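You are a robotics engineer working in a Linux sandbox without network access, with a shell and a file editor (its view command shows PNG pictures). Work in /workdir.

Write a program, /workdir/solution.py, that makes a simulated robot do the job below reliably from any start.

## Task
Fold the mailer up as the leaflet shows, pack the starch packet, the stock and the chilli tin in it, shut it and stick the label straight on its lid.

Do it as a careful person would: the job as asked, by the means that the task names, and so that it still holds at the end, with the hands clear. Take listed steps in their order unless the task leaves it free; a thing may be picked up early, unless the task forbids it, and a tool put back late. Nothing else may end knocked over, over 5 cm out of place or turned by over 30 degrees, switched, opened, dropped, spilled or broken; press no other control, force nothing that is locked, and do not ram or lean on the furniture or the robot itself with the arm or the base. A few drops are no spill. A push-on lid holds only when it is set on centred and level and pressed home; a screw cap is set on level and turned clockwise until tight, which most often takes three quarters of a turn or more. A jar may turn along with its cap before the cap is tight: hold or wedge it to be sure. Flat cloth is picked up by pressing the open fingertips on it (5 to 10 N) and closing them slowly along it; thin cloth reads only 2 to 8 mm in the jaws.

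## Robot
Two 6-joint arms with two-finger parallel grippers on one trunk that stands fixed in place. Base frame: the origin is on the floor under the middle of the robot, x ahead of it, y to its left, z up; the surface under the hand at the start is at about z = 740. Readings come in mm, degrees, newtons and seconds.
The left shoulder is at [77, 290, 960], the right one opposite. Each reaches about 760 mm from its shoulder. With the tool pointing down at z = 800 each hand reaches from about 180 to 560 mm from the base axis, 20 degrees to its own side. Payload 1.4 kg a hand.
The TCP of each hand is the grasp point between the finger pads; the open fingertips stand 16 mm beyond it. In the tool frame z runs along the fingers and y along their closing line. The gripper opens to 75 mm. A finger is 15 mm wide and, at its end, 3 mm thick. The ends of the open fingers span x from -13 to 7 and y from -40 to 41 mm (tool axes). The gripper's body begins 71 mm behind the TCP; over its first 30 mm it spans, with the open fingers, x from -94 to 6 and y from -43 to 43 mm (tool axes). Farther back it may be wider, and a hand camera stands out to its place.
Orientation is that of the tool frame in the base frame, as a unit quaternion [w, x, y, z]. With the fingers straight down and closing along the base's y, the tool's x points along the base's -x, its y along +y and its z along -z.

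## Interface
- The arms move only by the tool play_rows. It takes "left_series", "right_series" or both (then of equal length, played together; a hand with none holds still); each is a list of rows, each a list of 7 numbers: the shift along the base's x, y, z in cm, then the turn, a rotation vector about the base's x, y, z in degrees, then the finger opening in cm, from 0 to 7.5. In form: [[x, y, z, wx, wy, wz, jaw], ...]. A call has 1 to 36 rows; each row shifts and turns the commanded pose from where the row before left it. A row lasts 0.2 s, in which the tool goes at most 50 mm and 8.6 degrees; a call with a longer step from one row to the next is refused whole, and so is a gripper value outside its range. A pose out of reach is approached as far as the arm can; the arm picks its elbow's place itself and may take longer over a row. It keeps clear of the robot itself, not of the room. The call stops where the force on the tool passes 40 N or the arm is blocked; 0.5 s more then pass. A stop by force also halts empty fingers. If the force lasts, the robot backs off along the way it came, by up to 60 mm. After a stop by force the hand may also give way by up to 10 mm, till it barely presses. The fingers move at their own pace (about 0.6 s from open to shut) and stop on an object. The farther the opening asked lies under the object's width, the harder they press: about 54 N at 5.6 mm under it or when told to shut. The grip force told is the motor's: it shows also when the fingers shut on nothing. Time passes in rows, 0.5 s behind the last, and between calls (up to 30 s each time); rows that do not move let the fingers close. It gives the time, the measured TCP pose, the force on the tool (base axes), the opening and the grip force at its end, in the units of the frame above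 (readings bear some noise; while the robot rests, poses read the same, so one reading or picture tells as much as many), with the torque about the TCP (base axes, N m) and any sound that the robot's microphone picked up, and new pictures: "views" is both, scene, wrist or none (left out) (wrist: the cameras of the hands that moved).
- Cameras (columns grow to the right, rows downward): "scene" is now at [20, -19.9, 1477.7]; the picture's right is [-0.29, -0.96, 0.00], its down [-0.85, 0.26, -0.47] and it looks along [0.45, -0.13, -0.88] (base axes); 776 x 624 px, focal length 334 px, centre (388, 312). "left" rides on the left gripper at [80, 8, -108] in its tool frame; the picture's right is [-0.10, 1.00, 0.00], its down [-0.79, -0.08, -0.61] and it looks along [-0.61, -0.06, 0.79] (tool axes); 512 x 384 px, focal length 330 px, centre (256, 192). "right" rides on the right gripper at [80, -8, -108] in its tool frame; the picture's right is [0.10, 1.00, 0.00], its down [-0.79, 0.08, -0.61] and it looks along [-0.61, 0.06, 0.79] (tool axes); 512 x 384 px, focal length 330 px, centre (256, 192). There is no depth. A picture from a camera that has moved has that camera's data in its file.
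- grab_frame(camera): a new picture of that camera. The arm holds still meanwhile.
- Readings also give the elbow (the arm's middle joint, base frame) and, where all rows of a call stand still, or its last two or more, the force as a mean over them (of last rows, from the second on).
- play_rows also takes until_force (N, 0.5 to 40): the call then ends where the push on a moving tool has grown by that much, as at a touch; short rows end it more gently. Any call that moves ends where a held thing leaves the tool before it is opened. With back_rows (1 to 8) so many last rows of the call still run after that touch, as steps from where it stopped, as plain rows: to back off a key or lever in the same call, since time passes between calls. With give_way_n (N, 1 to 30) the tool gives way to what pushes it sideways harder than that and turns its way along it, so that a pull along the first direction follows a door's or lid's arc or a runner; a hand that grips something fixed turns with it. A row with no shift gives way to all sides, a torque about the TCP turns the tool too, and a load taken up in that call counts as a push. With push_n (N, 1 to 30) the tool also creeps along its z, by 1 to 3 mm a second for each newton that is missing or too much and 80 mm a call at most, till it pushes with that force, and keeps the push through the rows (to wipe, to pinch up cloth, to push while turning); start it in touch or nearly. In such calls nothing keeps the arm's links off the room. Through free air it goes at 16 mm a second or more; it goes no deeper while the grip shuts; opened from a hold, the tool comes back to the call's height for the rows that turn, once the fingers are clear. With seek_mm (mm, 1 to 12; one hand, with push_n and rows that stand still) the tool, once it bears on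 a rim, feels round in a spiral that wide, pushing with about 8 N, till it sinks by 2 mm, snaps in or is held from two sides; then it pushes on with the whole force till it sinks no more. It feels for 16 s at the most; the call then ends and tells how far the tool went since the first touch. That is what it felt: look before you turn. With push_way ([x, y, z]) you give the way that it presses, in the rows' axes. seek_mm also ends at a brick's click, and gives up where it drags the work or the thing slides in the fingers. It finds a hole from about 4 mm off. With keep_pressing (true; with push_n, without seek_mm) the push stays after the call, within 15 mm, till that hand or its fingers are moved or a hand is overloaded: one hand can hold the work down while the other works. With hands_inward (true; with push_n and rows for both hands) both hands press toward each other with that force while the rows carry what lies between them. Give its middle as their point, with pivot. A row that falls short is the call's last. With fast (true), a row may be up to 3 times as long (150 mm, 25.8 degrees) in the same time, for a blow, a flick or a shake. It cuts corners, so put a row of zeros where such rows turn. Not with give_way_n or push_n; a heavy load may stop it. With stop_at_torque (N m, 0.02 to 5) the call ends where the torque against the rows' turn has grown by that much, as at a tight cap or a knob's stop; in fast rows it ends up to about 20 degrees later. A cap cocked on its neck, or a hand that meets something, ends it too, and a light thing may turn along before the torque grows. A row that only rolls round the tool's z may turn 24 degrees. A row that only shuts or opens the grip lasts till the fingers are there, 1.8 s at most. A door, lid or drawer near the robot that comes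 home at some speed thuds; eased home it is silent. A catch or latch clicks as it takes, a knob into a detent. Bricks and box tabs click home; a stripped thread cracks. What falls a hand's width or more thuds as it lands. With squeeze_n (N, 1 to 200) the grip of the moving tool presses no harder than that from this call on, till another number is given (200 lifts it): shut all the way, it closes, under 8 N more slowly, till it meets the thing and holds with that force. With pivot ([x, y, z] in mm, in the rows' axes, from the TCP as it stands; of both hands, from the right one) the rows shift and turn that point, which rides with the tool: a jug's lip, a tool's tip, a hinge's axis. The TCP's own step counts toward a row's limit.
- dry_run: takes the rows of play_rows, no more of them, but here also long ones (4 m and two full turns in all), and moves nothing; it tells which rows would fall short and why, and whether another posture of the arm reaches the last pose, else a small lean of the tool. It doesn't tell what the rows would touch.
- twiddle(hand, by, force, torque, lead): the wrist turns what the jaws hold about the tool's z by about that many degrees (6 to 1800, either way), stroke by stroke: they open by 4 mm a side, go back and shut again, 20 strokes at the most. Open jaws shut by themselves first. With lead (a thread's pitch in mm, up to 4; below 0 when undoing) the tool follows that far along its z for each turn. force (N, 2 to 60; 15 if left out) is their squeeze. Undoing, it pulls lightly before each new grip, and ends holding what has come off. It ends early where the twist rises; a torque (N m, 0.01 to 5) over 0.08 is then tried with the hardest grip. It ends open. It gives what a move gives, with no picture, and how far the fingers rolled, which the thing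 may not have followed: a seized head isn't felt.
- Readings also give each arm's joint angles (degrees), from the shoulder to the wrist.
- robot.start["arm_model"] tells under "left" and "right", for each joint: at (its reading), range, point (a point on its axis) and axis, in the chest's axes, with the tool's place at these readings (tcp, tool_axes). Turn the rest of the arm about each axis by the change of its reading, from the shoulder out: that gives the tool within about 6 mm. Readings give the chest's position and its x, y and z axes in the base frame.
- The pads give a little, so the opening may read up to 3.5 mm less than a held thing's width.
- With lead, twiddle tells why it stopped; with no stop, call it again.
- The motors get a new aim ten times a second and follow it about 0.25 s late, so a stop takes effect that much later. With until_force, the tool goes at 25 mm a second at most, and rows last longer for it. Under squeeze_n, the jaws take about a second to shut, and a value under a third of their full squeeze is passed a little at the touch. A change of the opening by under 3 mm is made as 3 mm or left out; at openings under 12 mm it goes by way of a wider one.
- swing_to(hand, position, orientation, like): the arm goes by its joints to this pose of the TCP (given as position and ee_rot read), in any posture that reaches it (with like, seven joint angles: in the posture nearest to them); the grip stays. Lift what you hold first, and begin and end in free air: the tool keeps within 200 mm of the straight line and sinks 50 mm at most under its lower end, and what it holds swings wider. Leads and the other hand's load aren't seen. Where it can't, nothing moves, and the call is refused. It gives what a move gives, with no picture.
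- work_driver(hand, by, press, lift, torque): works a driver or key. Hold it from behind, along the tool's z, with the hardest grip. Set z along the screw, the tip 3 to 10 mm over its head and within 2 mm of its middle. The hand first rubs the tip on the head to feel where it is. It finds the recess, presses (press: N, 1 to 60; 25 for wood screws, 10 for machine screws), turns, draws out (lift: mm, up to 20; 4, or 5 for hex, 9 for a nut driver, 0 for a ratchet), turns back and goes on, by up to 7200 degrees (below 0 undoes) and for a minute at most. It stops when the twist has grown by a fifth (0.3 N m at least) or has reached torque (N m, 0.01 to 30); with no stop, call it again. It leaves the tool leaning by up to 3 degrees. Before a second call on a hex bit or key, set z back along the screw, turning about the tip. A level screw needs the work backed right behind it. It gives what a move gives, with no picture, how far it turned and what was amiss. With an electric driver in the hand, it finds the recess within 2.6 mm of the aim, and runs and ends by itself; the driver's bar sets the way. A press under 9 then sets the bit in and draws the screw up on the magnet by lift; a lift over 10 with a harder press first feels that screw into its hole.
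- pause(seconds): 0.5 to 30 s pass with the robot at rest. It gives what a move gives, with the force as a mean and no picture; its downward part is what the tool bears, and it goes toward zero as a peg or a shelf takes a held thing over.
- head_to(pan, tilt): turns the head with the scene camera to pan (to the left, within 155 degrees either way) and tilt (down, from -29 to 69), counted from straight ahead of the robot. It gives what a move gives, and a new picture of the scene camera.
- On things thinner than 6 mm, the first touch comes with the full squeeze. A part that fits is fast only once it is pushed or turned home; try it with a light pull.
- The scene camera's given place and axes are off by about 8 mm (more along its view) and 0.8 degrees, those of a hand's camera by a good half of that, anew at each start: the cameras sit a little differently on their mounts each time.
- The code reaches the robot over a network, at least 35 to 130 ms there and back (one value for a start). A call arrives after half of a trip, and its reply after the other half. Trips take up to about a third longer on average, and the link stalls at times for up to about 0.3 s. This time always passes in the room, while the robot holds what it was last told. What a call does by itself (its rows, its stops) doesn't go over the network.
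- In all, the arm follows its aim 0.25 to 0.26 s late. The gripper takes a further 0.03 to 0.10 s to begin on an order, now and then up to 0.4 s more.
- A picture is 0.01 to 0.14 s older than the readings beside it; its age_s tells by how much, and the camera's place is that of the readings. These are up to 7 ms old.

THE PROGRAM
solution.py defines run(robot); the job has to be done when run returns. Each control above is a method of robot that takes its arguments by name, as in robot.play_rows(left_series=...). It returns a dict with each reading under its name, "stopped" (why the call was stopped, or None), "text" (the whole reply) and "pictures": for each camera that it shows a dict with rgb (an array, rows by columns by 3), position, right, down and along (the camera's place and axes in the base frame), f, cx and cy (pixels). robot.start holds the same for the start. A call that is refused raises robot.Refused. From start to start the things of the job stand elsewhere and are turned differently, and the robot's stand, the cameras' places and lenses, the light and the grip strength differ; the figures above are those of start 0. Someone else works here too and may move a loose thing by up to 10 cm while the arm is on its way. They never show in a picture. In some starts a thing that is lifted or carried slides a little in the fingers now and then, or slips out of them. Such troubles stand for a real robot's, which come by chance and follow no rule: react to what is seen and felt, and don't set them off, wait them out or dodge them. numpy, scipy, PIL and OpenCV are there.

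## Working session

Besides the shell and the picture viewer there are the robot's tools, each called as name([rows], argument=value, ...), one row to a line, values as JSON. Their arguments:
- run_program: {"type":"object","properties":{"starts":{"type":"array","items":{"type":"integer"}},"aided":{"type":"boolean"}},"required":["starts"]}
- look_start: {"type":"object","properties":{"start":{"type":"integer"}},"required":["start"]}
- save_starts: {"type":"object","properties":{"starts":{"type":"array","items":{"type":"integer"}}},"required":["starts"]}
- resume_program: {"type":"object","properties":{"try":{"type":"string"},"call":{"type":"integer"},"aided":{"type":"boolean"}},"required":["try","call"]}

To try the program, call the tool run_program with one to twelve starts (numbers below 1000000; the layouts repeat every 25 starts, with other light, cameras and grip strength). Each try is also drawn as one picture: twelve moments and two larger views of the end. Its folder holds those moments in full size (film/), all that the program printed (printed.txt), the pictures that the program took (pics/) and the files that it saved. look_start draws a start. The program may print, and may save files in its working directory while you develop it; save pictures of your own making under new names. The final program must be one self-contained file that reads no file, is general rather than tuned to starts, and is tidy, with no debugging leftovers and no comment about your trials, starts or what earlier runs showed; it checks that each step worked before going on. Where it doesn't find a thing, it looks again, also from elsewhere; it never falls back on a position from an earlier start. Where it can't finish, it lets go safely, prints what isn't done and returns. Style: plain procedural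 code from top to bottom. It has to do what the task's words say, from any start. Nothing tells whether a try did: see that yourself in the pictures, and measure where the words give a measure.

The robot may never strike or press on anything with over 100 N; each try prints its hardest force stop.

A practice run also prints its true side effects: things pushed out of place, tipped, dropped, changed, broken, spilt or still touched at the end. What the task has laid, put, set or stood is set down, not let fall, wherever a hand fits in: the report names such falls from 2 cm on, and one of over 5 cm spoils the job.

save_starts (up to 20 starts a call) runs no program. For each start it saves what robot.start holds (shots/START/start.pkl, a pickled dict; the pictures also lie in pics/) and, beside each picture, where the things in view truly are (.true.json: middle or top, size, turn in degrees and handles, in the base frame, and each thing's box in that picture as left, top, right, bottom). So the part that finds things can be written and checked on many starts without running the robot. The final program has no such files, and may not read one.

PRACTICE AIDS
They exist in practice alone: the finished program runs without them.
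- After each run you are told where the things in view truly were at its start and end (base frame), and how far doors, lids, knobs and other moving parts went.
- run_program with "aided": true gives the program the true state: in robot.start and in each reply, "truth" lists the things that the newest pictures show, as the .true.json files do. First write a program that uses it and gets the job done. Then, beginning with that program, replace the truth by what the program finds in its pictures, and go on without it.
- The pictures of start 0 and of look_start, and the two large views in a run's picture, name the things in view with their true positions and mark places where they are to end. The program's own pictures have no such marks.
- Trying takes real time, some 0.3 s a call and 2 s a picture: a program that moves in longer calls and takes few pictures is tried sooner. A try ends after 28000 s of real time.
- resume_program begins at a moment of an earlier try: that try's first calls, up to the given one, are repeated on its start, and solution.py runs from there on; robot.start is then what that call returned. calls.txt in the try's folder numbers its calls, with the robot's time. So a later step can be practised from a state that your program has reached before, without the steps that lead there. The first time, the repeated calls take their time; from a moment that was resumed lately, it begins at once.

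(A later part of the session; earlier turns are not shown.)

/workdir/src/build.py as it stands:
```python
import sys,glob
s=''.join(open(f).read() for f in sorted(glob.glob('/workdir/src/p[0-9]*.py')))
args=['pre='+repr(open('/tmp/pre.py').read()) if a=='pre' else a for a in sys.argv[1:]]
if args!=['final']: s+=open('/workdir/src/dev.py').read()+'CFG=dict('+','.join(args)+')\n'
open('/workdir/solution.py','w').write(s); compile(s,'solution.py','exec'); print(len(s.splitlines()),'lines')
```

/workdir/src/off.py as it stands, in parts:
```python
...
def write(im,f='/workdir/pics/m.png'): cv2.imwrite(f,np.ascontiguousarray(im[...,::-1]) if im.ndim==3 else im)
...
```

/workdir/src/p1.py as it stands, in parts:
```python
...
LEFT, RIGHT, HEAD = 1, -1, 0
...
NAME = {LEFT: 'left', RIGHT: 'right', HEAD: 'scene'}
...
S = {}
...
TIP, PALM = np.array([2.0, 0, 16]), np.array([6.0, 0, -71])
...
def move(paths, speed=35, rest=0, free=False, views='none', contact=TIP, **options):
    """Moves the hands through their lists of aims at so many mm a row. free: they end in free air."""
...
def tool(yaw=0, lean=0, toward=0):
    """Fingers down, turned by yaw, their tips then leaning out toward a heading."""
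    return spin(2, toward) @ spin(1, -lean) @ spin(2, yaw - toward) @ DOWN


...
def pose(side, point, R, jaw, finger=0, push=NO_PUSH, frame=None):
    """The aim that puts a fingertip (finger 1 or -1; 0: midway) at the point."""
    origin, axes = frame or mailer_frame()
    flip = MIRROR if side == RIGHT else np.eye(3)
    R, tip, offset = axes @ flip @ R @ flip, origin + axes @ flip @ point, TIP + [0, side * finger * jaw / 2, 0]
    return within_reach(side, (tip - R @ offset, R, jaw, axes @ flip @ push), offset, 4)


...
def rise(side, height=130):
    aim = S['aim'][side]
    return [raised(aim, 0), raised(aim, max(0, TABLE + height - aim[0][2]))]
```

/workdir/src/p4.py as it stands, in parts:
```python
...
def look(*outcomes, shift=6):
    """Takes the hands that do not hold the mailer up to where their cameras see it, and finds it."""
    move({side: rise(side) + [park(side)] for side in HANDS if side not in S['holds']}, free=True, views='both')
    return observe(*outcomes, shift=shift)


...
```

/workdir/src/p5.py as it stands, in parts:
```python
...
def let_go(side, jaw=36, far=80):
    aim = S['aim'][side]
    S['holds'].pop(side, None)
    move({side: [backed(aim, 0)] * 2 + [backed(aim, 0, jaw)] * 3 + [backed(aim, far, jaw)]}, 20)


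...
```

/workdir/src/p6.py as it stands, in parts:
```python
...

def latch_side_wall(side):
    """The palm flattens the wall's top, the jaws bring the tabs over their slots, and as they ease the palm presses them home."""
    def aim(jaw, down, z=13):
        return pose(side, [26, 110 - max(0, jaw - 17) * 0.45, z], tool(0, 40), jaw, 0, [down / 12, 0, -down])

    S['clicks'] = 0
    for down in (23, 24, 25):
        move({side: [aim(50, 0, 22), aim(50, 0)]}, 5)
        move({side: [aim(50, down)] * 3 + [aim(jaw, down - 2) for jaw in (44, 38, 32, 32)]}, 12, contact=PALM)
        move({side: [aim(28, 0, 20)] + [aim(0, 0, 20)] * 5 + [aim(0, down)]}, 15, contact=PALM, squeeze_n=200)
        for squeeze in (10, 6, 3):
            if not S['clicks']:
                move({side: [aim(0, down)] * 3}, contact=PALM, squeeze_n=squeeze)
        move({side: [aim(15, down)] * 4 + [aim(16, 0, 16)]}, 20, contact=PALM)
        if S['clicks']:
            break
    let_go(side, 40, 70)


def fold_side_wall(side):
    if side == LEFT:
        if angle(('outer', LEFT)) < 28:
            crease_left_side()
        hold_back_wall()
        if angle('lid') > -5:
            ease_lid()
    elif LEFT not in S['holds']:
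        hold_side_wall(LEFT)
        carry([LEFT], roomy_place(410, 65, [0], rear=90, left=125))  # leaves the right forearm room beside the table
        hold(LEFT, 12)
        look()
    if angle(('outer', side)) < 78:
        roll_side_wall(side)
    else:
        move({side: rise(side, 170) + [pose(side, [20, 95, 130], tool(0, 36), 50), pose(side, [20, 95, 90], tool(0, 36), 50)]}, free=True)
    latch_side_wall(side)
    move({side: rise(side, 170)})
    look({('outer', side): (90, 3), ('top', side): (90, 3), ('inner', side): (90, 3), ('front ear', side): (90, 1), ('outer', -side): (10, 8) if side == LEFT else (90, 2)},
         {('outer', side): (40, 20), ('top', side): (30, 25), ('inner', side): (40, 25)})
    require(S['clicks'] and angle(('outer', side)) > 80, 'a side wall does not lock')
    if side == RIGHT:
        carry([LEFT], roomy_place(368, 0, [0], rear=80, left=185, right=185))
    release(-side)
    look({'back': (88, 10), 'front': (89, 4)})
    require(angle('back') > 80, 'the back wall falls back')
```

```bash
cd /workdir; N=70 W=170 src/o.sh 083 113 "left side wall" | sed -E 's/ (sta|sto|chi)\[[^]]*\]//g' | cut -c1-170 | head -50; cat src/o.sh; cat /tmp/lat.py
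```

```text
=== fold the left side wall: call 112 t=305.6
#113 hold_by_side_panel/hold_down:729 L[-24 180 26]e[2 -3 1]F[0 -1 0]w46 M[4 0 1]
#114 hold_by_side_panel/hold_down:730 L[-29 182 3]e[-2 0 0]F[1 -1 2]w46 M[4 0 1]
#115 hold_down/hold:724 L[-32 182 -2]e[-5 -1 -5]F[1 0 22]w46 M[4 0 1]
#116 release/let_go:755 R[-37 -184 83]e[-1 -1 0]F[0 -1 -1]w47 M[4 0 1]
#117 crease_left_side/release:774 R[-37 -183 155]e[-1 -1 1]F[0 0 -2]w47 M[4 0 1]
#118 crease_left_side/hold_wall:1050 R[-69 -69 109]e[1 0 -1]F[0 0 2]w44 M[4 0 1]
#119 crease_left_side/hold_wall:1051 R[-68 -71 42]e[2 -2 0]F[0 -1 1]w2.2 M[4 0 1]
#120 hold_wall/hold:724 R[-69 -71 41]e[1 -1 -1]F[1 1 16]w2.2 M[4 0 1]
#121 release/let_go:755 L[-34 183 82]e[0 1 0]F[-1 1 -2]w46 M[4 0 1]
#122 crease_left_side/release:774 L[-35 183 154]e[-2 0 0]F[0 0 -2]w46 M[4 0 1]
#123 crease_left_side/lift_side_panel:1079 L[-29 198 154]e[-1 0 0]F[0 0 -1]w46 R[-68 -84 57]e[1 -3 -1]F[3 3 6]w2.2 M[1 -15 2]t31 LO=-11 LT=-4 LI=-4 RO=31
#124 crease_left_side/lift_side_panel:1080 L[25 316 122]e[-2 0 -1]F[-2 -2 2]w64 M[1 -15 2]t31
#125 crease_left_side/lift_side_panel:1082 L[26 232 122]e[1 1 1]F[1 2 0]w64 M[1 -15 2]t31 LO=-2
#126 crease_left_side/lift_side_panel:1084 L[20 187 70]e[0 1 0]F[1 1 1]w64 R[-68 -71 41]e[0 -2 -1]F[-2 -3 16]w2.2 M[2 0 1] LO=60 LT=5 LI=4 RO=14
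#127 fold_side_wall/crease_left_side:1095 L[15 131 77]e[-4 -4 1]F[0 2 1]w64 M[2 0 1] LFE=91 LO=90
#128 fold_side_wall/crease_left_side:1096 L[23 288 168]e[2 1 1]F[0 -1 -2]w50 M[2 0 1] LT=1
#129 crease_left_side/look:642 L[-48 218 180]e[1 2 0]F[0 0 0]w50 M[2 0 1]
   see q=0.72 at [399.   7.  -2.] err[-1.8 -0.4  0.4] RO-11 1.4s
#130 fold_side_wall/hold_back_wall:1013 L[-50 215 180]e[0 0 0]F[-2 0 -1]w50 M[2 0 0]
#131 hold_back_wall/pinch:747 L[67 110 90]e[0 0 2]F[1 -2 2]w36 M[2 0 0] LO=42
#132 hold_back_wall/pinch:748 L[75 111 41]e[-3 1 -3]F[-1 1 1]w2.0 M[2 0 0]
#133 release/let_go:755 R[-73 -71 122]e[0 -1 1]F[2 2 -1]w36 M[2 0 0]
#134 hold_back_wall/release:774 R[-73 -71 156]e[0 -2 2]F[-1 -3 -1]w36 M[2 0 0]
#135 hold_back_wall/tilt_back_wall:892 L[60 109 45]e[-3 0 -3]F[3 -2 3]w2.0 M[3 0 1] BW=52
#136 hold_back_wall/pinch:747 R[53 -111 93]e[-3 1 0]F[-1 -1 2]w36 M[3 0 1]
#137 hold_back_wall/pinch:748 R[61 -112 49]e[0 -1 0]F[-1 0 2]w2.0 M[3 0 1]
#138 hold_back_wall/carry:794 L[62 111 45]e[-4 0 -3]F[0 -1 -1]w2.0 R[62 -112 49]e[1 -3 0]F[-3 -2 3]w2.0 M[18 1 3] RBE=91
#139 hold_back_wall/let_go:755 L[20 111 113]e[0 -1 -1]F[1 0 -1]w36 M[2 -2 1]
#140 fold_side_wall/hold_back_wall:1020 L[-50 218 179]e[-2 0 -1]F[-3 0 -1]w51 M[2 -2 1]
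#141 hold_back_wall/tilt_back_wall:892 R[26 -112 39]e[0 -2 1]F[0 0 6]w2.0 M[4 -1 1] BW=92
#142 hold_back_wall/hold:724 R[23 -112 35]e[-3 -2 -3]F[0 0 16]w2.0 M[4 -1 1]
#143 hold_back_wall/look:642 L[-52 217 179]e[-2 0 -1]F[-3 1 0]w51 M[4 -1 1]
   see q=0.68 at [417.   8.   0.] err[-1.7 -1.1 -0.6] RO-9 0.8s
#144 fold_side_wall/ease_lid:1039 L[17 -6 236]e[1 0 -2]F[0 2 0]w0.0 M[2 1 1]
#145 fold_side_wall/ease_lid:1040 L[69 -7 241]e[2 -1 3]F[3 -4 0]w0.0 M[2 1 0] LID=-8
#146 fold_side_wall/ease_lid:1041 L[-22 146 241]e[1 -2 3]F[0 -1 0]w0.0 M[2 1 0]
#147 ease_lid/look:642 L[-52 213 181]e[1 0 1]F[-5 0 -2]w50 M[2 1 0]
   see q=0.71 at [417.   8.   0.] err[-1.6 -0.8  0.4] RO-8 0.6s
#148 fold_side_wall/roll_side_wall:1111 L[14 286 96]e[-2 -1 -4]F[-2 -2 2]w40 M[2 1 0]
#149 fold_side_wall/roll_side_wall:1112 L[19 182 75]e[1 0 3]F[2 2 -2]w64 M[2 1 0] LO=66
#150 fold_side_wall/roll_side_wall:1113 L[18 126 76]e[0 1 2]F[0 4 3]w64 M[2 1 0] LO=86 LT=21 LI=15 LW=-4
#151 fold_side_wall/roll_side_wall:1115 L[19 118 76]e[2 7 6]F[-4 4 7]w61 R[26 -111 35]e[-2 -3 -3]F[0 1 16]w2.0 M[2 0 0] LO=90 LT=24 LI=65
#152 fold_side_wall/roll_side_wall:1117 L[19 95 30]e[2 3 3]F[-1 0 4]w49 M[2 0 0] LBE=97 LI=118
#153 fold_side_wall/latch_side_wall:1128 L[27 92 23]e[3 -4 10]F[-2 1 6]w49 M[2 0 0] LI=121
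#154 fold_side_wall/latch_side_wall:1129 L[26 101 20]e[3 -2 7]F[-2 -2 22]w32 M[2 1 0] LBE=91 LO=90 LT=36 LI=122
#155 fold_side_wall/latch_side_wall:1130 L[25 112 15]e[1 2 2]F[-6 1 26]w8.0 M[2 0 0] LO=90 LT=58
#156 fold_side_wall/latch_side_wall:1133 L[25 112 15]e[1 2 2]F[-6 -1 26]w8.8 M[2 0 0] LT=60 LI=120
#157 fold_side_wall/latch_side_wall:1133 L[25 112 15]e[1 2 2]F[-5 -1 26]w8.8 M[2 0 0] LT=61 LI=119
#158 fold_side_wall/latch_side_wall:1133 L[25 112 15]e[1 2 2]F[-5 -1 27]w8.8 M[2 0 0] LT=61 LI=119
#!/bin/bash
# o.sh RUN [start] [from-step pattern] : summary or detail
cd /workdir/runs; r=${1:-$(ls | tail -1 | cut -c1-3)}
if [ -z "$2" ]; then for d in ${r}_*; do echo "## $d $(grep RESULT $d/dbg.txt | cut -c1-170)"; grep -E "${G:-TROUBLE|BAD|>>|Error}" $d/dbg.txt | grep -v 'heard' | cut -c1-${W:-150} | head -${N:-6}; done
else sed -n "/=== .*${3}/,\$p" ${r}_start$2/dbg.txt | cut -c1-${W:-200} | head -${N:-70}; fi
import sys; sys.path.insert(0,'/workdir/src')
from off import *
for k in sys.argv[2:]:
    d=glob.glob(f'/workdir/runs/{sys.argv[1]}_start{k}')[0]
    P=pickle.load(open(d+'/log.pkl','rb')); T={}; n=0
    print('##',k)
    for e in P['log']:
        for t in e['r'].get('truth',[]): T[t['name']]=t
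        if 'latch_side_wall:1133' in e['where'] and n<3:
            n+=1
            g=lambda s:T['mailer '+s]['now']
            print(e['n'],' '.join(f"{a}={g(s):.1f}" for a,s in (('FW','front wall'),('BW','back wall'),('LFE','left front ear'),('LBE','left back ear'),('LO','left outer wall'),('LT','left wall top'),('LI','left inner wall'),('LID','lid'),('LW','left lid wing'))),T['mailer']['tilt'],e['r']['left_wrist_force'],e['r']['left_ft_torque'],e['r']['left_finger_force'], e['r']['left_joint angles'])
```

```bash
cd /workdir; python3 - <<'E'
s=open('src/p6.py').read()
old=s[s.index('def latch_side_wall'):s.index('def fold_side_wall')]
new='''def latch_side_wall(side):
    """The palm flattens the wall's top, the jaws bring the tabs over their slots, and as they ease the palm presses them home."""
    def aim(jaw, down, z=13, inward=0):
        return pose(side, [26, 110 - max(0, jaw - 17) * 0.45, z], tool(0, 40), jaw, 0, [down / 12, -inward, -down])

    def lack():
        return np.clip(33 - np.linalg.norm(S['reply'][NAME[side] + '_wrist_force']), -5, 8)

    S['clicks'] = 0
    for _ in range(4):
        move({side: [aim(50, 0, 22), aim(50, 0)]}, 5)
        move({side: [aim(50, 24, 13, 3)]}, 12, rest=1, contact=PALM)
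        down = 24 + lack()
        move({side: [aim(50, down, 13, 4)] * 3 + [aim(jaw, down - 3, 13, 2) for jaw in (44, 38, 32, 32)]}, 12, contact=PALM)
        move({side: [aim(28, 0, 20)] + [aim(0, 0, 20)] * 5 + [aim(0, 22)]}, 15, contact=PALM, squeeze_n=200)
        down = 22 + lack()
        for squeeze in (10, 6, 3):
            if not S['clicks']:
                move({side: [aim(0, down)] * 3}, contact=PALM, squeeze_n=squeeze)
        move({side: [aim(15, down)] * 4 + [aim(16, 0, 16)]}, 20, contact=PALM)
        if S['clicks']:
            break
    let_go(side, 40, 70)


'''
open('src/p6.py','w').write(s.replace(old,new))
E
cat > /tmp/pre.py <<'E'
latch_side_wall(LEFT)
move({LEFT: rise(LEFT, 170)})
look({('outer', LEFT): (90, 3), ('top', LEFT): (90, 3), ('inner', LEFT): (90, 3)})
E
python3 src/build.py pre "first='end'" override=False tries=3 "pics=('latch',)"; grep -n "roll_side_wall:1117" runs/083_start1{05,21,12}/dbg.txt | cut -c1-150
```

```text
1792 lines
runs/083_start105/dbg.txt:278:#236 fold_side_wall/roll_side_wall:1117 L[21 100 27]e[2 7 0]F[-1 1 2]w49 M[1 -1 0] LT=71 LI=79
runs/083_start105/dbg.txt:313:#268 fold_side_wall/roll_side_wall:1117 L[12 105 74]e[6 14 46]F[-6 3 21]w50 M[8 1 -3] LFE=150 LBE=91 LO=69 LT=44 LI=71
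runs/083_start105/dbg.txt:324:#277 fold_side_wall/roll_side_wall:1117 L[23 102 74]e[11 9 47]F[-8 7 18]w51 M[4 0 -3] LFE=111 LBE=109 LO=64 LT=25 LI=91 
runs/083_start121/dbg.txt:169:#145 fold_side_wall/roll_side_wall:1117 L[19 96 28]e[-1 3 0]F[-2 2 4]w52 M[-1 -1 -1] LBE=100 LT=42 LI=104
runs/083_start121/dbg.txt:215:#185 fold_side_wall/roll_side_wall:1117 L[0 94 67]e[11 5 40]F[-14 6 26]w54 M[17 0 -9] LFE=143 LO=88 LT=19 LI=91 RBE=80 R
runs/083_start112/dbg.txt:192:#166 fold_side_wall/roll_side_wall:1117 L[24 96 26]e[0 7 -1]F[-1 0 4]w52 M[-5 2 0] LI=112
runs/083_start112/dbg.txt:241:#208 fold_side_wall/roll_side_wall:1117 R[24 -97 25]e[-2 -5 -3]F[0 0 3]w49 M[-4 2 -1] RI=48
```

resume_program(try="083_start113", call=152, aided=true)

```text
start 113: the program ran to its end; ended at 494 s after 34 calls; force stops 0; side effects: kit box right back ear is still touched; picture: runs/084_start113/film.png
truly, at the start (base frame, mm): mailer middle [450.0, 161.0, 741.0], turned -61.0 degrees; starch packet middle [507.0, 504.0, 754.0], turned -91.0 degrees; mailer inside top [454.0, 163.0, 743.0], turned -61.0 degrees; stock middle [596.0, 498.0, 754.0], turned -91.0 degrees; chilli tin middle [416.0, 511.0, 754.0], turned -94.0 degrees; label middle [488.0, -295.0, 815.0], turned -103.0 degrees; label feeder middle [523.0, -303.0, 777.0], turned -103.0 degrees; mailer left inner wall middle [339.0, 362.0, 741.0], turned to 0.0 degrees (shut 90.0, open 0.0); mailer left wall top middle [358.0, 327.0, 741.0], turned to 0.0 degrees (shut 90.0, open 0.0); mailer left outer wall middle [378.0, 292.0, 741.0], turned to 0.0 degrees (shut 90.0, open 0.0); mailer left front ear middle [299.0, 235.0, 741.0], turned to -0.0 degrees (shut 90.0, open 0.0); mailer left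 back ear middle [468.0, 328.0, 741.0], turned to 0.0 degrees (shut 90.0, open 0.0); mailer right front ear middle [432.0, -6.0, 741.0], turned to -0.0 degrees (shut 90.0, open 0.0); mailer right inner wall middle [561.0, -39.0, 741.0], turned to 0.0 degrees (shut 90.0, open 0.0); mailer right wall top middle [542.0, -5.0, 741.0], turned to 0.0 degrees (shut 90.0, open 0.0); mailer front wall middle [365.0, 114.0, 741.0], turned to 0.0 degrees (shut 90.0, open 0.0)
truly, at the end (base frame, mm): mailer middle [420.0, 7.0, 741.0], turned -90.0 degrees; starch packet middle [507.0, 504.0, 754.0], turned -91.0 degrees; mailer inside top [424.0, 7.0, 743.0], turned -90.0 degrees; stock middle [596.0, 498.0, 754.0], turned -91.0 degrees; chilli tin middle [416.0, 511.0, 754.0], turned -94.0 degrees; label middle [488.0, -295.0, 815.0], turned -103.0 degrees; mailer right back ear middle [453.0, -102.0, 776.0], turned to 91.1 degrees (shut 90.0, open 0.0); mailer right front ear middle [385.0, -104.0, 778.0], turned to 86.7 degrees (shut 90.0, open 0.0); mailer right outer wall middle [420.0, -142.0, 750.0], turned to 13.2 degrees (shut 90.0, open 0.0); mailer right wall top middle [420.0, -180.0, 759.0], turned to -0.1 degrees (shut 90.0, open 0.0); mailer right lid wing middle [486.0, -122.0, 874.0], turned to 0.3 degrees (shut 90.0, open 0.0); mailer back wall middle [481.0, 7.0, 778.0], turned to 91.1 degrees (shut 90.0, open 0.0); mailer right inner wall middle [420.0, -219.0, 768.0], turned to 0.0 degrees (shut 90.0, open 0.0); mailer front wall middle [357.0, 7.0, 778.0], turned to 88.0 degrees (shut 90.0, open 0.0); mailer lid middle [487.0, 7.0, 874.0], turned to -7.3 degrees (shut 90.0, open 0.0); mailer left lid wing middle [487.0, 137.0, 874.0], turned to -1.4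 degrees (shut 90.0, open 0.0)
truly, parts that move: mailer left inner wall turns from 90 (shut) to 0 (open) degrees: 0 at the start, -3.5 to 121.7 on the way, 88.7 at the end; mailer left wall top turns from 90 (shut) to 0 (open) degrees: 0 at the start, -4.1 to 91.9 on the way, 90.7 at the end; mailer left outer wall turns from 90 (shut) to 0 (open) degrees: 0 at the start, -10.9 to 90.5 on the way, 89.6 at the end; mailer left front ear turns from 90 (shut) to 0 (open) degrees: -0 at the start, -78.3 to 164.1 on the way, 89.5 at the end; mailer left back ear turns from 90 (shut) to 0 (open) degrees: 0 at the start, 0 to 172 on the way, 89.6 at the end; mailer right front ear turns from 90 (shut) to 0 (open) degrees: -0 at the start, -78.3 to 164.8 on the way, 86.7 at the end; mailer right inner wall turns from 90 (shut) to 0 (open) degrees: 0 at the start, -0.1 to 0.1 on the way, 0 at the end; mailer right wall top turns from 90 (shut) to 0 (open) degrees: 0 at the start, -0.1 to 0.1 on the way, -0.1 at the end
DONE
```

```bash
cd /workdir; cat runs/084_start113/dbg.txt | cut -c1-170; sed -n 278,292p runs/083_start105/dbg.txt | cut -c1-170
```

```text
=== pre
#153 latch_side_wall:1131 L[27 92 23]e[4 -4 10]F[-2 1 7]w49 R[27 -111 35]e[-2 -3 -3]F[0 0 16]w2.0 M[2 0 0] FW=84 BW=92 LID=-8 LFE=92 LBE=96 LO=90 LT=23 LI=120 LW=-4 RFE=8
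#154 latch_side_wall:1132 L[25 93 17]e[1 -2 4]F[-4 0 27]w49 M[2 0 0]
#155 latch_side_wall:1134 L[25 102 17]e[1 -1 4]F[-3 -2 27]w32 M[2 0 0] LBE=91 LO=90 LT=45 LI=113
#156 latch_side_wall:1135 L[23 112 15]e[0 2 2]F[-7 0 27]w8.0 M[2 0 0] LO=90 LT=58 LI=122
#157 latch_side_wall:1139 L[20 114 11]e[-4 4 -2]F[-6 -2 30]w8.6 M[2 0 0] LT=60 LI=120
#158 latch_side_wall:1139 L[20 114 11]e[-4 4 -2]F[-4 -2 31]w8.8 M[2 0 0] LT=61 LI=119
#159 latch_side_wall:1139 L[20 114 11]e[-4 4 -2]F[-5 0 31]w8.8 M[2 0 0] LT=62 LI=118
#160 latch_side_wall:1140 L[26 108 21]e[3 -2 5]F[-2 1 0]w15 M[2 1 0] LO=90 LT=70 LI=104
#161 latch_side_wall:1131 L[28 92 22]e[4 -3 9]F[-2 1 4]w50 M[2 1 0] LFE=89 LO=88 LT=52 LI=95
#162 latch_side_wall:1132 L[27 93 17]e[3 -1 4]F[-4 1 27]w50 M[2 1 0] LT=59 LI=89
#163 latch_side_wall:1134 L[25 103 14]e[1 0 1]F[-2 -4 23]w30 M[2 1 0] LO=89 LT=87 LI=74
#164 latch_side_wall:1135 L[21 112 14]e[-3 1 1]F[-4 0 27]w8.4 M[2 0 0] LO=90 LT=68 LI=112
#165 latch_side_wall:1139 L[17 114 10]e[-7 3 -3]F[-4 -2 31]w8.8 M[2 0 0] LT=68 LI=112
#166 latch_side_wall:1139 L[17 114 10]e[-6 3 -3]F[-6 -2 30]w9 M[2 0 0] LT=69 LI=111
#167 latch_side_wall:1139 L[17 114 10]e[-6 3 -3]F[-5 0 31]w9 M[2 0 0] LT=70 LI=110
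#168 latch_side_wall:1140 L[25 109 20]e[2 -2 4]F[-1 0 0]w15 M[2 0 0] LT=69 LI=106
#169 latch_side_wall:1131 L[29 92 21]e[5 -4 8]F[0 1 4]w50 M[2 0 0] LO=88 LT=58 LI=89
#170 latch_side_wall:1132 L[27 93 16]e[4 -3 3]F[-5 0 28]w50 M[2 0 0] LT=69 LI=79
#171 latch_side_wall:1134 L[26 103 14]e[2 -1 1]F[-1 -2 24]w30 M[2 0 0] LO=89 LT=92 LI=69
#172 latch_side_wall:1135 L[21 112 13]e[-2 1 0]F[-3 0 27]w8.4 M[3 -1 0] LO=90 LT=67 LI=113
#173 latch_side_wall:1139 L[18 114 10]e[-5 2 -3]F[-4 -3 31]w8.8 M[3 -1 0] LT=69 LI=111
#174 latch_side_wall:1139 L[18 114 10]e[-5 2 -3]F[-4 -2 32]w9 M[3 -1 0] LT=70 LI=110
#175 latch_side_wall:1139 L[18 114 10]e[-5 2 -3]F[-4 -1 31]w9 M[3 -1 0] LT=70 LI=110
#176 latch_side_wall:1140 L[25 110 20]e[2 -1 4]F[0 0 -2]w15 M[3 -1 0] LT=69
#177 latch_side_wall:1131 L[27 94 20]e[4 -2 7]F[0 0 5]w50 M[3 -1 0] LO=88 LT=63 LI=86
#178 latch_side_wall:1132 L[26 95 16]e[3 -2 3]F[-3 0 26]w50 M[3 -1 0] LT=79 LI=70
#179 latch_side_wall:1134 L[23 103 13]e[1 -2 0]F[-2 -1 26]w31 M[3 -1 0] LO=90 LT=91 LI=70
#180 latch_side_wall:1135 L[19 112 15]e[-3 0 2]F[-4 0 27]w8.4 M[4 -2 0] LT=68 LI=112
#181 latch_side_wall:1139 L[15 114 9]e[-7 2 -4]F[-4 -1 31]w9 M[4 -2 0] LT=73 LI=107
#182 latch_side_wall:1139 L[15 114 9]e[-6 2 -4]F[-5 -2 29]w9 M[4 -2 0] LO=90 LT=80 LI=100
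   >> heard click, click
#183 latch_side_wall:1140 L[23 109 18]e[1 -3 2]F[1 -1 -1]w15 M[4 -2 0] LT=91 LI=89
#184 latch_side_wall/let_go:755 L[-21 112 73]e[3 0 3]F[2 -3 -2]w40 M[4 -2 0]
#185 <module>:2 L[-21 111 160]e[3 -1 4]F[-1 1 -2]w40 M[4 -2 0] LW=-1
#186 look:642 L[-53 217 184]e[2 0 4]F[-4 0 -1]w50 M[4 -2 0] FW=88
   see q=0.79 at [419.   7.   0.] err[-1.3  0.9  0.2] RO-8 0.6s
RESULT DONE
#236 fold_side_wall/roll_side_wall:1117 L[21 100 27]e[2 7 0]F[-1 1 2]w49 M[1 -1 0] LT=71 LI=79
#237 fold_side_wall/latch_side_wall:1128 L[25 94 19]e[0 -2 6]F[-2 0 4]w49 M[1 -1 0]
#238 fold_side_wall/latch_side_wall:1129 L[25 105 12]e[1 0 -1]F[-2 -3 21]w32 M[1 -1 0] LT=95 LI=67
#239 fold_side_wall/latch_side_wall:1130 L[21 113 12]e[-1 1 -1]F[-5 0 27]w8.5 M[2 -1 -1] LO=90 LT=69 LI=112
#240 fold_side_wall/latch_side_wall:1133 L[21 113 11]e[-1 1 -2]F[-4 -3 27]w9 M[2 -1 -1] LI=111
#241 fold_side_wall/latch_side_wall:1133 L[20 113 11]e[-2 1 -2]F[-3 -1 28]w9 M[2 -1 -1] LT=70 LI=110
#242 fold_side_wall/latch_side_wall:1133 L[20 113 11]e[-2 1 -2]F[-4 -1 27]w9 M[2 -1 -1] LT=70 LI=110
#243 fold_side_wall/latch_side_wall:1134 L[25 109 22]e[4 -3 6]F[-2 0 0]w15 M[2 -1 -1] LT=69 LI=110
#244 fold_side_wall/latch_side_wall:1128 L[24 99 20]e[2 2 7]F[-1 2 4]w50 M[2 -1 -1]
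#245 fold_side_wall/latch_side_wall:1129 L[24 112 15]e[2 7 2]F[-1 -2 23]w32 M[2 -1 -1] LI=109
#246 fold_side_wall/latch_side_wall:1130 L[22 113 11]e[0 1 -2]F[-1 -4 28]w8.5 M[2 -1 -1] LI=111
#247 fold_side_wall/latch_side_wall:1133 L[21 113 10]e[-1 2 -3]F[-1 -2 28]w9 M[2 -1 -1]
#248 fold_side_wall/latch_side_wall:1133 L[21 113 10]e[-1 2 -3]F[-3 -2 28]w9 M[2 -1 -1] LT=70 LI=110
#249 fold_side_wall/latch_side_wall:1133 L[21 113 10]e[-1 2 -3]F[-3 -4 27]w9 M[2 -1 -1]
#250 fold_side_wall/latch_side_wall:1134 L[25 110 22]e[3 -2 6]F[-1 0 0]w15 M[2 -1 -1] LT=69 LI=109
```

```bash
cd /workdir; python3 - <<'E'
s=open('src/p6.py').read()
old=s[s.index('def latch_side_wall'):s.index('def fold_side_wall')]
new='''def latch_side_wall(side):
    """The palm flattens the wall's top, the jaws bring the tabs over their slots, and as they ease the palm presses them home."""
    def aim(jaw, down, z=13):
        return pose(side, [26, 110 - max(0, jaw - 17) * 0.45, z], tool(0, 40), jaw, 0, [down / 12, -1.5 * (jaw > 0), -down])

    def press(*stages):
        """Each stage is (jaw, rows, squeeze); the push is brought up to a little under the force stop."""
        down = 23
        for jaw, rows, squeeze in stages:
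            move({side: [aim(jaw, down)] * rows}, 12, contact=PALM, squeeze_n=squeeze)
            down += np.clip(34 - np.linalg.norm(S['reply'][NAME[side] + '_wrist_force']), -6, 5)
            if S['clicks']:
                break

    S['clicks'] = 0
    for cycle in range(6):
        move({side: [aim(46, 0, 22), aim(46, 0)]}, 5)
        press((46, 1, 200), (40, 2, 200), (34, 4 + 10 * min(cycle, 2), 200))
        move({side: [aim(28, 0, 20)] + [aim(0, 0, 20)] * 5}, 15, contact=PALM, squeeze_n=200)
        press((0, 1, 200), (0, 3, 10), (0, 3, 6), (0, 4, 3), (15, 4, 200), (15, 3, 200))
        move({side: [aim(15, 23)] * 3 + [aim(16, 0, 16)]}, 20, contact=PALM)
        if S['clicks']:
            break
    let_go(side, 40, 70)


'''
open('src/p6.py','w').write(s.replace(old,new))
E
python3 src/build.py pre "first='end'" override=False tries=3 "pics=('latch',)"
```

```text
1793 lines
```

resume_program(try="083_start113", call=152, aided=true)

```text
start 113: the program ran to its end; ended at 493 s after 37 calls; force stops 0; side effects: kit box right back ear is still touched; picture: runs/085_start113/film.png
truly, at the start (base frame, mm): mailer middle [450.0, 161.0, 741.0], turned -61.0 degrees; starch packet middle [507.0, 504.0, 754.0], turned -91.0 degrees; mailer inside top [454.0, 163.0, 743.0], turned -61.0 degrees; stock middle [596.0, 498.0, 754.0], turned -91.0 degrees; chilli tin middle [416.0, 511.0, 754.0], turned -94.0 degrees; label middle [488.0, -295.0, 815.0], turned -103.0 degrees; label feeder middle [523.0, -303.0, 777.0], turned -103.0 degrees; mailer left inner wall middle [339.0, 362.0, 741.0], turned to 0.0 degrees (shut 90.0, open 0.0); mailer left wall top middle [358.0, 327.0, 741.0], turned to 0.0 degrees (shut 90.0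, open 0.0); mailer left outer wall middle [378.0, 292.0, 741.0], turned to 0.0 degrees (shut 90.0, open 0.0); mailer left front ear middle [299.0, 235.0, 741.0], turned to -0.0 degrees (shut 90.0, open 0.0); mailer left back ear middle [468.0, 328.0, 741.0], turned to 0.0 degrees (shut 90.0, open 0.0); mailer right front ear middle [432.0, -6.0, 741.0], turned to -0.0 degrees (shut 90.0, open 0.0); mailer right inner wall middle [561.0, -39.0, 741.0], turned to 0.0 degrees (shut 90.0, open 0.0); mailer right wall top middle [542.0, -5.0, 741.0], turned to 0.0 degrees (shut 90.0, open 0.0); mailer front wall middle [365.0, 114.0, 741.0], turned to 0.0 degrees (shut 90.0, open 0.0)
truly, at the end (base frame, mm): mailer middle [419.0, 8.0, 741.0], turned -90.0 degrees; starch packet middle [507.0, 504.0, 754.0], turned -91.0 degrees; mailer inside top [423.0, 8.0, 743.0], turned -90.0 degrees; stock middle [596.0, 498.0, 754.0], turned -91.0 degrees; chilli tin middle [416.0, 511.0, 754.0], turned -94.0 degrees; label middle [488.0, -295.0, 815.0], turned -103.0 degrees; mailer right back ear middle [453.0, -101.0, 776.0], turned to 91.3 degrees (shut 90.0, open 0.0); mailer right front ear middle [385.0, -104.0, 778.0], turned to 86.7 degrees (shut 90.0, open 0.0); mailer right outer wall middle [420.0, -141.0, 750.0], turned to 13.2 degrees (shut 90.0, open 0.0); mailer right wall top middle [420.0, -180.0, 759.0], turned to -0.1 degrees (shut 90.0, open 0.0); mailer right lid wing middle [486.0, -121.0, 874.0], turned to 0.3 degrees (shut 90.0, open 0.0); mailer back wall middle [479.0, 9.0, 778.0], turned to 91.1 degrees (shut 90.0, open 0.0); mailer right inner wall middle [420.0, -218.0, 768.0], turned to 0.0 degrees (shut 90.0, open 0.0); mailer front wall middle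 [356.0, 8.0, 778.0], turned to 88.1 degrees (shut 90.0, open 0.0); mailer lid middle [485.0, 9.0, 874.0], turned to -7.3 degrees (shut 90.0, open 0.0); mailer left lid wing middle [485.0, 138.0, 874.0], turned to -1.4 degrees (shut 90.0, open 0.0)
truly, parts that move: mailer left inner wall turns from 90 (shut) to 0 (open) degrees: 0 at the start, 0 to 123 on the way, 90 at the end; mailer left wall top turns from 90 (shut) to 0 (open) degrees: 0 at the start, 0 to 91.6 on the way, 89.4 at the end; mailer left outer wall turns from 90 (shut) to 0 (open) degrees: 0 at the start, 0 to 90.5 on the way, 89.6 at the end; mailer left front ear turns from 90 (shut) to 0 (open) degrees: -0 at the start, -0 to 92.1 on the way, 89.5 at the end; mailer left back ear turns from 90 (shut) to 0 (open) degrees: 0 at the start, 0 to 90.8 on the way, 90.8 at the end; mailer right front ear turns from 90 (shut) to 0 (open) degrees: -0 at the start, -0 to 86.7 on the way, 86.7 at the end; mailer right inner wall turns from 90 (shut) to 0 (open) degrees: 0 at the start, 0 to 0 on the way, 0 at the end; mailer right wall top turns from 90 (shut) to 0 (open) degrees: 0 at the start, -0.1 to 0 on the way, -0.1 at the end
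DONE
```

resume_program(try="083_start105", call=236, aided=true)

```text
start 105: the program ran to its end; ended at 647 s after 9 calls; force stops 2, the hardest at 40 N; side effects: kit box right back ear is still touched; kit box left side is still touched; kit box left inner is still touched; kit box left roll is still touched; picture: runs/086_start105/film.png
truly, at the start (base frame, mm): mailer middle [452.0, -178.0, 741.0], turned -30.0 degrees; starch packet middle [394.0, 234.0, 754.0], turned -69.0 degrees; mailer inside top [454.0, -175.0, 743.0], turned -30.0 degrees; stock middle [478.0, 262.0, 754.0], turned -69.0 degrees; chilli tin middle [307.0, 206.0, 754.0], turned -72.0 degrees; label middle [375.0, -459.0, 815.0], turned -108.0 degrees; mailer left front ear middle [284.0, -192.0, 741.0], turned to -0.0 degrees (shut 90.0, open 0.0); mailer left outer wall middle [322.0, -102.0, 741.0], turned to 0.0 degrees (shut 90.0, open 0.0); mailer left wall top middle [288.0, -82.0, 741.0], turned to 0.0 degrees (shut 90.0, open 0.0); mailer left inner wall middle [254.0, -62.0, 741.0], turned to 0.0 degrees (shut 90.0, open 0.0); mailer front wall middle [402.0, -263.0, 741.0], turned to 0.0 degrees (shut 90.0, open 0.0); mailer left back ear middle [382.0, -25.0, 741.0], turned to 0.0 degrees (shut 90.0, open 0.0); mailer left lid wing middle [439.0, 55.0, 741.0], turned to 0.0 degrees (shut 90.0, open 0.0); white goods tray middle [391.0, 233.0, 747.0], turned -72.0 degrees; mailer back wall middle [501.0, -94.0, 741.0], turned to -0.0 degrees (shut 90.0, open 0.0); mailer right front ear middle [521.0, -331.0, 741.0], turned to -0.0 degrees (shut 90.0, open 0.0)
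truly, at the end (base frame, mm): mailer middle [421.0, -132.0, 743.0], turned -91.0 degrees; starch packet middle [389.0, 251.0, 754.0], turned -75.0 degrees; mailer inside top [425.0, -132.0, 745.0], turned -91.0 degrees; chilli tin middle [301.0, 228.0, 754.0], turned -77.0 degrees; label middle [375.0, -459.0, 815.0], turned -108.0 degrees; mailer left outer wall middle [421.0, -18.0, 779.0], turned to 90.0 degrees (shut 90.0, open 0.0); mailer left wall top middle [420.0, -22.0, 817.0], turned to 70.0 degrees (shut 90.0, open 0.0); mailer left front ear middle [385.0, -21.0, 779.0], turned to 89.6 degrees (shut 90.0, open 0.0); mailer right front ear middle [383.0, -243.0, 780.0], turned to 86.7 degrees (shut 90.0, open 0.0); mailer right outer wall middle [419.0, -281.0, 752.0], turned to 13.0 degrees (shut 90.0, open 0.0); mailer right wall top middle [419.0, -320.0, 761.0], turned to 0.2 degrees (shut 90.0, open 0.0); mailer right lid wing middle [484.0, -261.0, 878.0], turned to 0.2 degrees (shut 90.0, open 0.0); mailer left lid wing middle [487.0, -2.0, 877.0], turned to -1.4 degrees (shut 90.0, open 0.0); mailer back wall middle [481.0, -132.0, 781.0], turned to 91.0 degrees (shut 90.0, open 0.0); mailer right inner wall middle [418.0, -358.0, 770.0], turned to -0.3 degrees (shut 90.0, open 0.0); mailer front wall middle [356.0, -131.0, 778.0], turned to 86.0 degrees (shut 90.0, open 0.0)
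truly, parts that move: mailer left front ear turns from 90 (shut) to 0 (open) degrees: -0 at the start, -76.9 to 163 on the way, 89.6 at the end; mailer left outer wall turns from 90 (shut) to 0 (open) degrees: 0 at the start, -11.8 to 90 on the way, 90 at the end; mailer left wall top turns from 90 (shut) to 0 (open) degrees: 0 at the start, -4.7 to 97.4 on the way, 70 at the end; mailer left inner wall turns from 90 (shut) to 0 (open) degrees: 0 at the start, -4 to 112.3 on the way, 110.1 at the end; mailer front wall turns from 90 (shut) to 0 (open) degrees: 0 at the start, 0 to 161.2 on the way, 86 at the end; mailer left back ear turns from 90 (shut) to 0 (open) degrees: 0 at the start, 0 to 172 on the way, 89.6 at the end; mailer left lid wing turns from 90 (shut) to 0 (open) degrees: 0 at the start, -3.2 to 3.2 on the way, -1.4 at the end; mailer back wall turns from 90 (shut) to 0 (open) degrees: -0 at the start, -0.4 to 92.2 on the way, 91 at the end
FAILED pre: Trouble('stopped in row 4 (left hand): the arm was blocked; the commanded pose is now the measured one')
```

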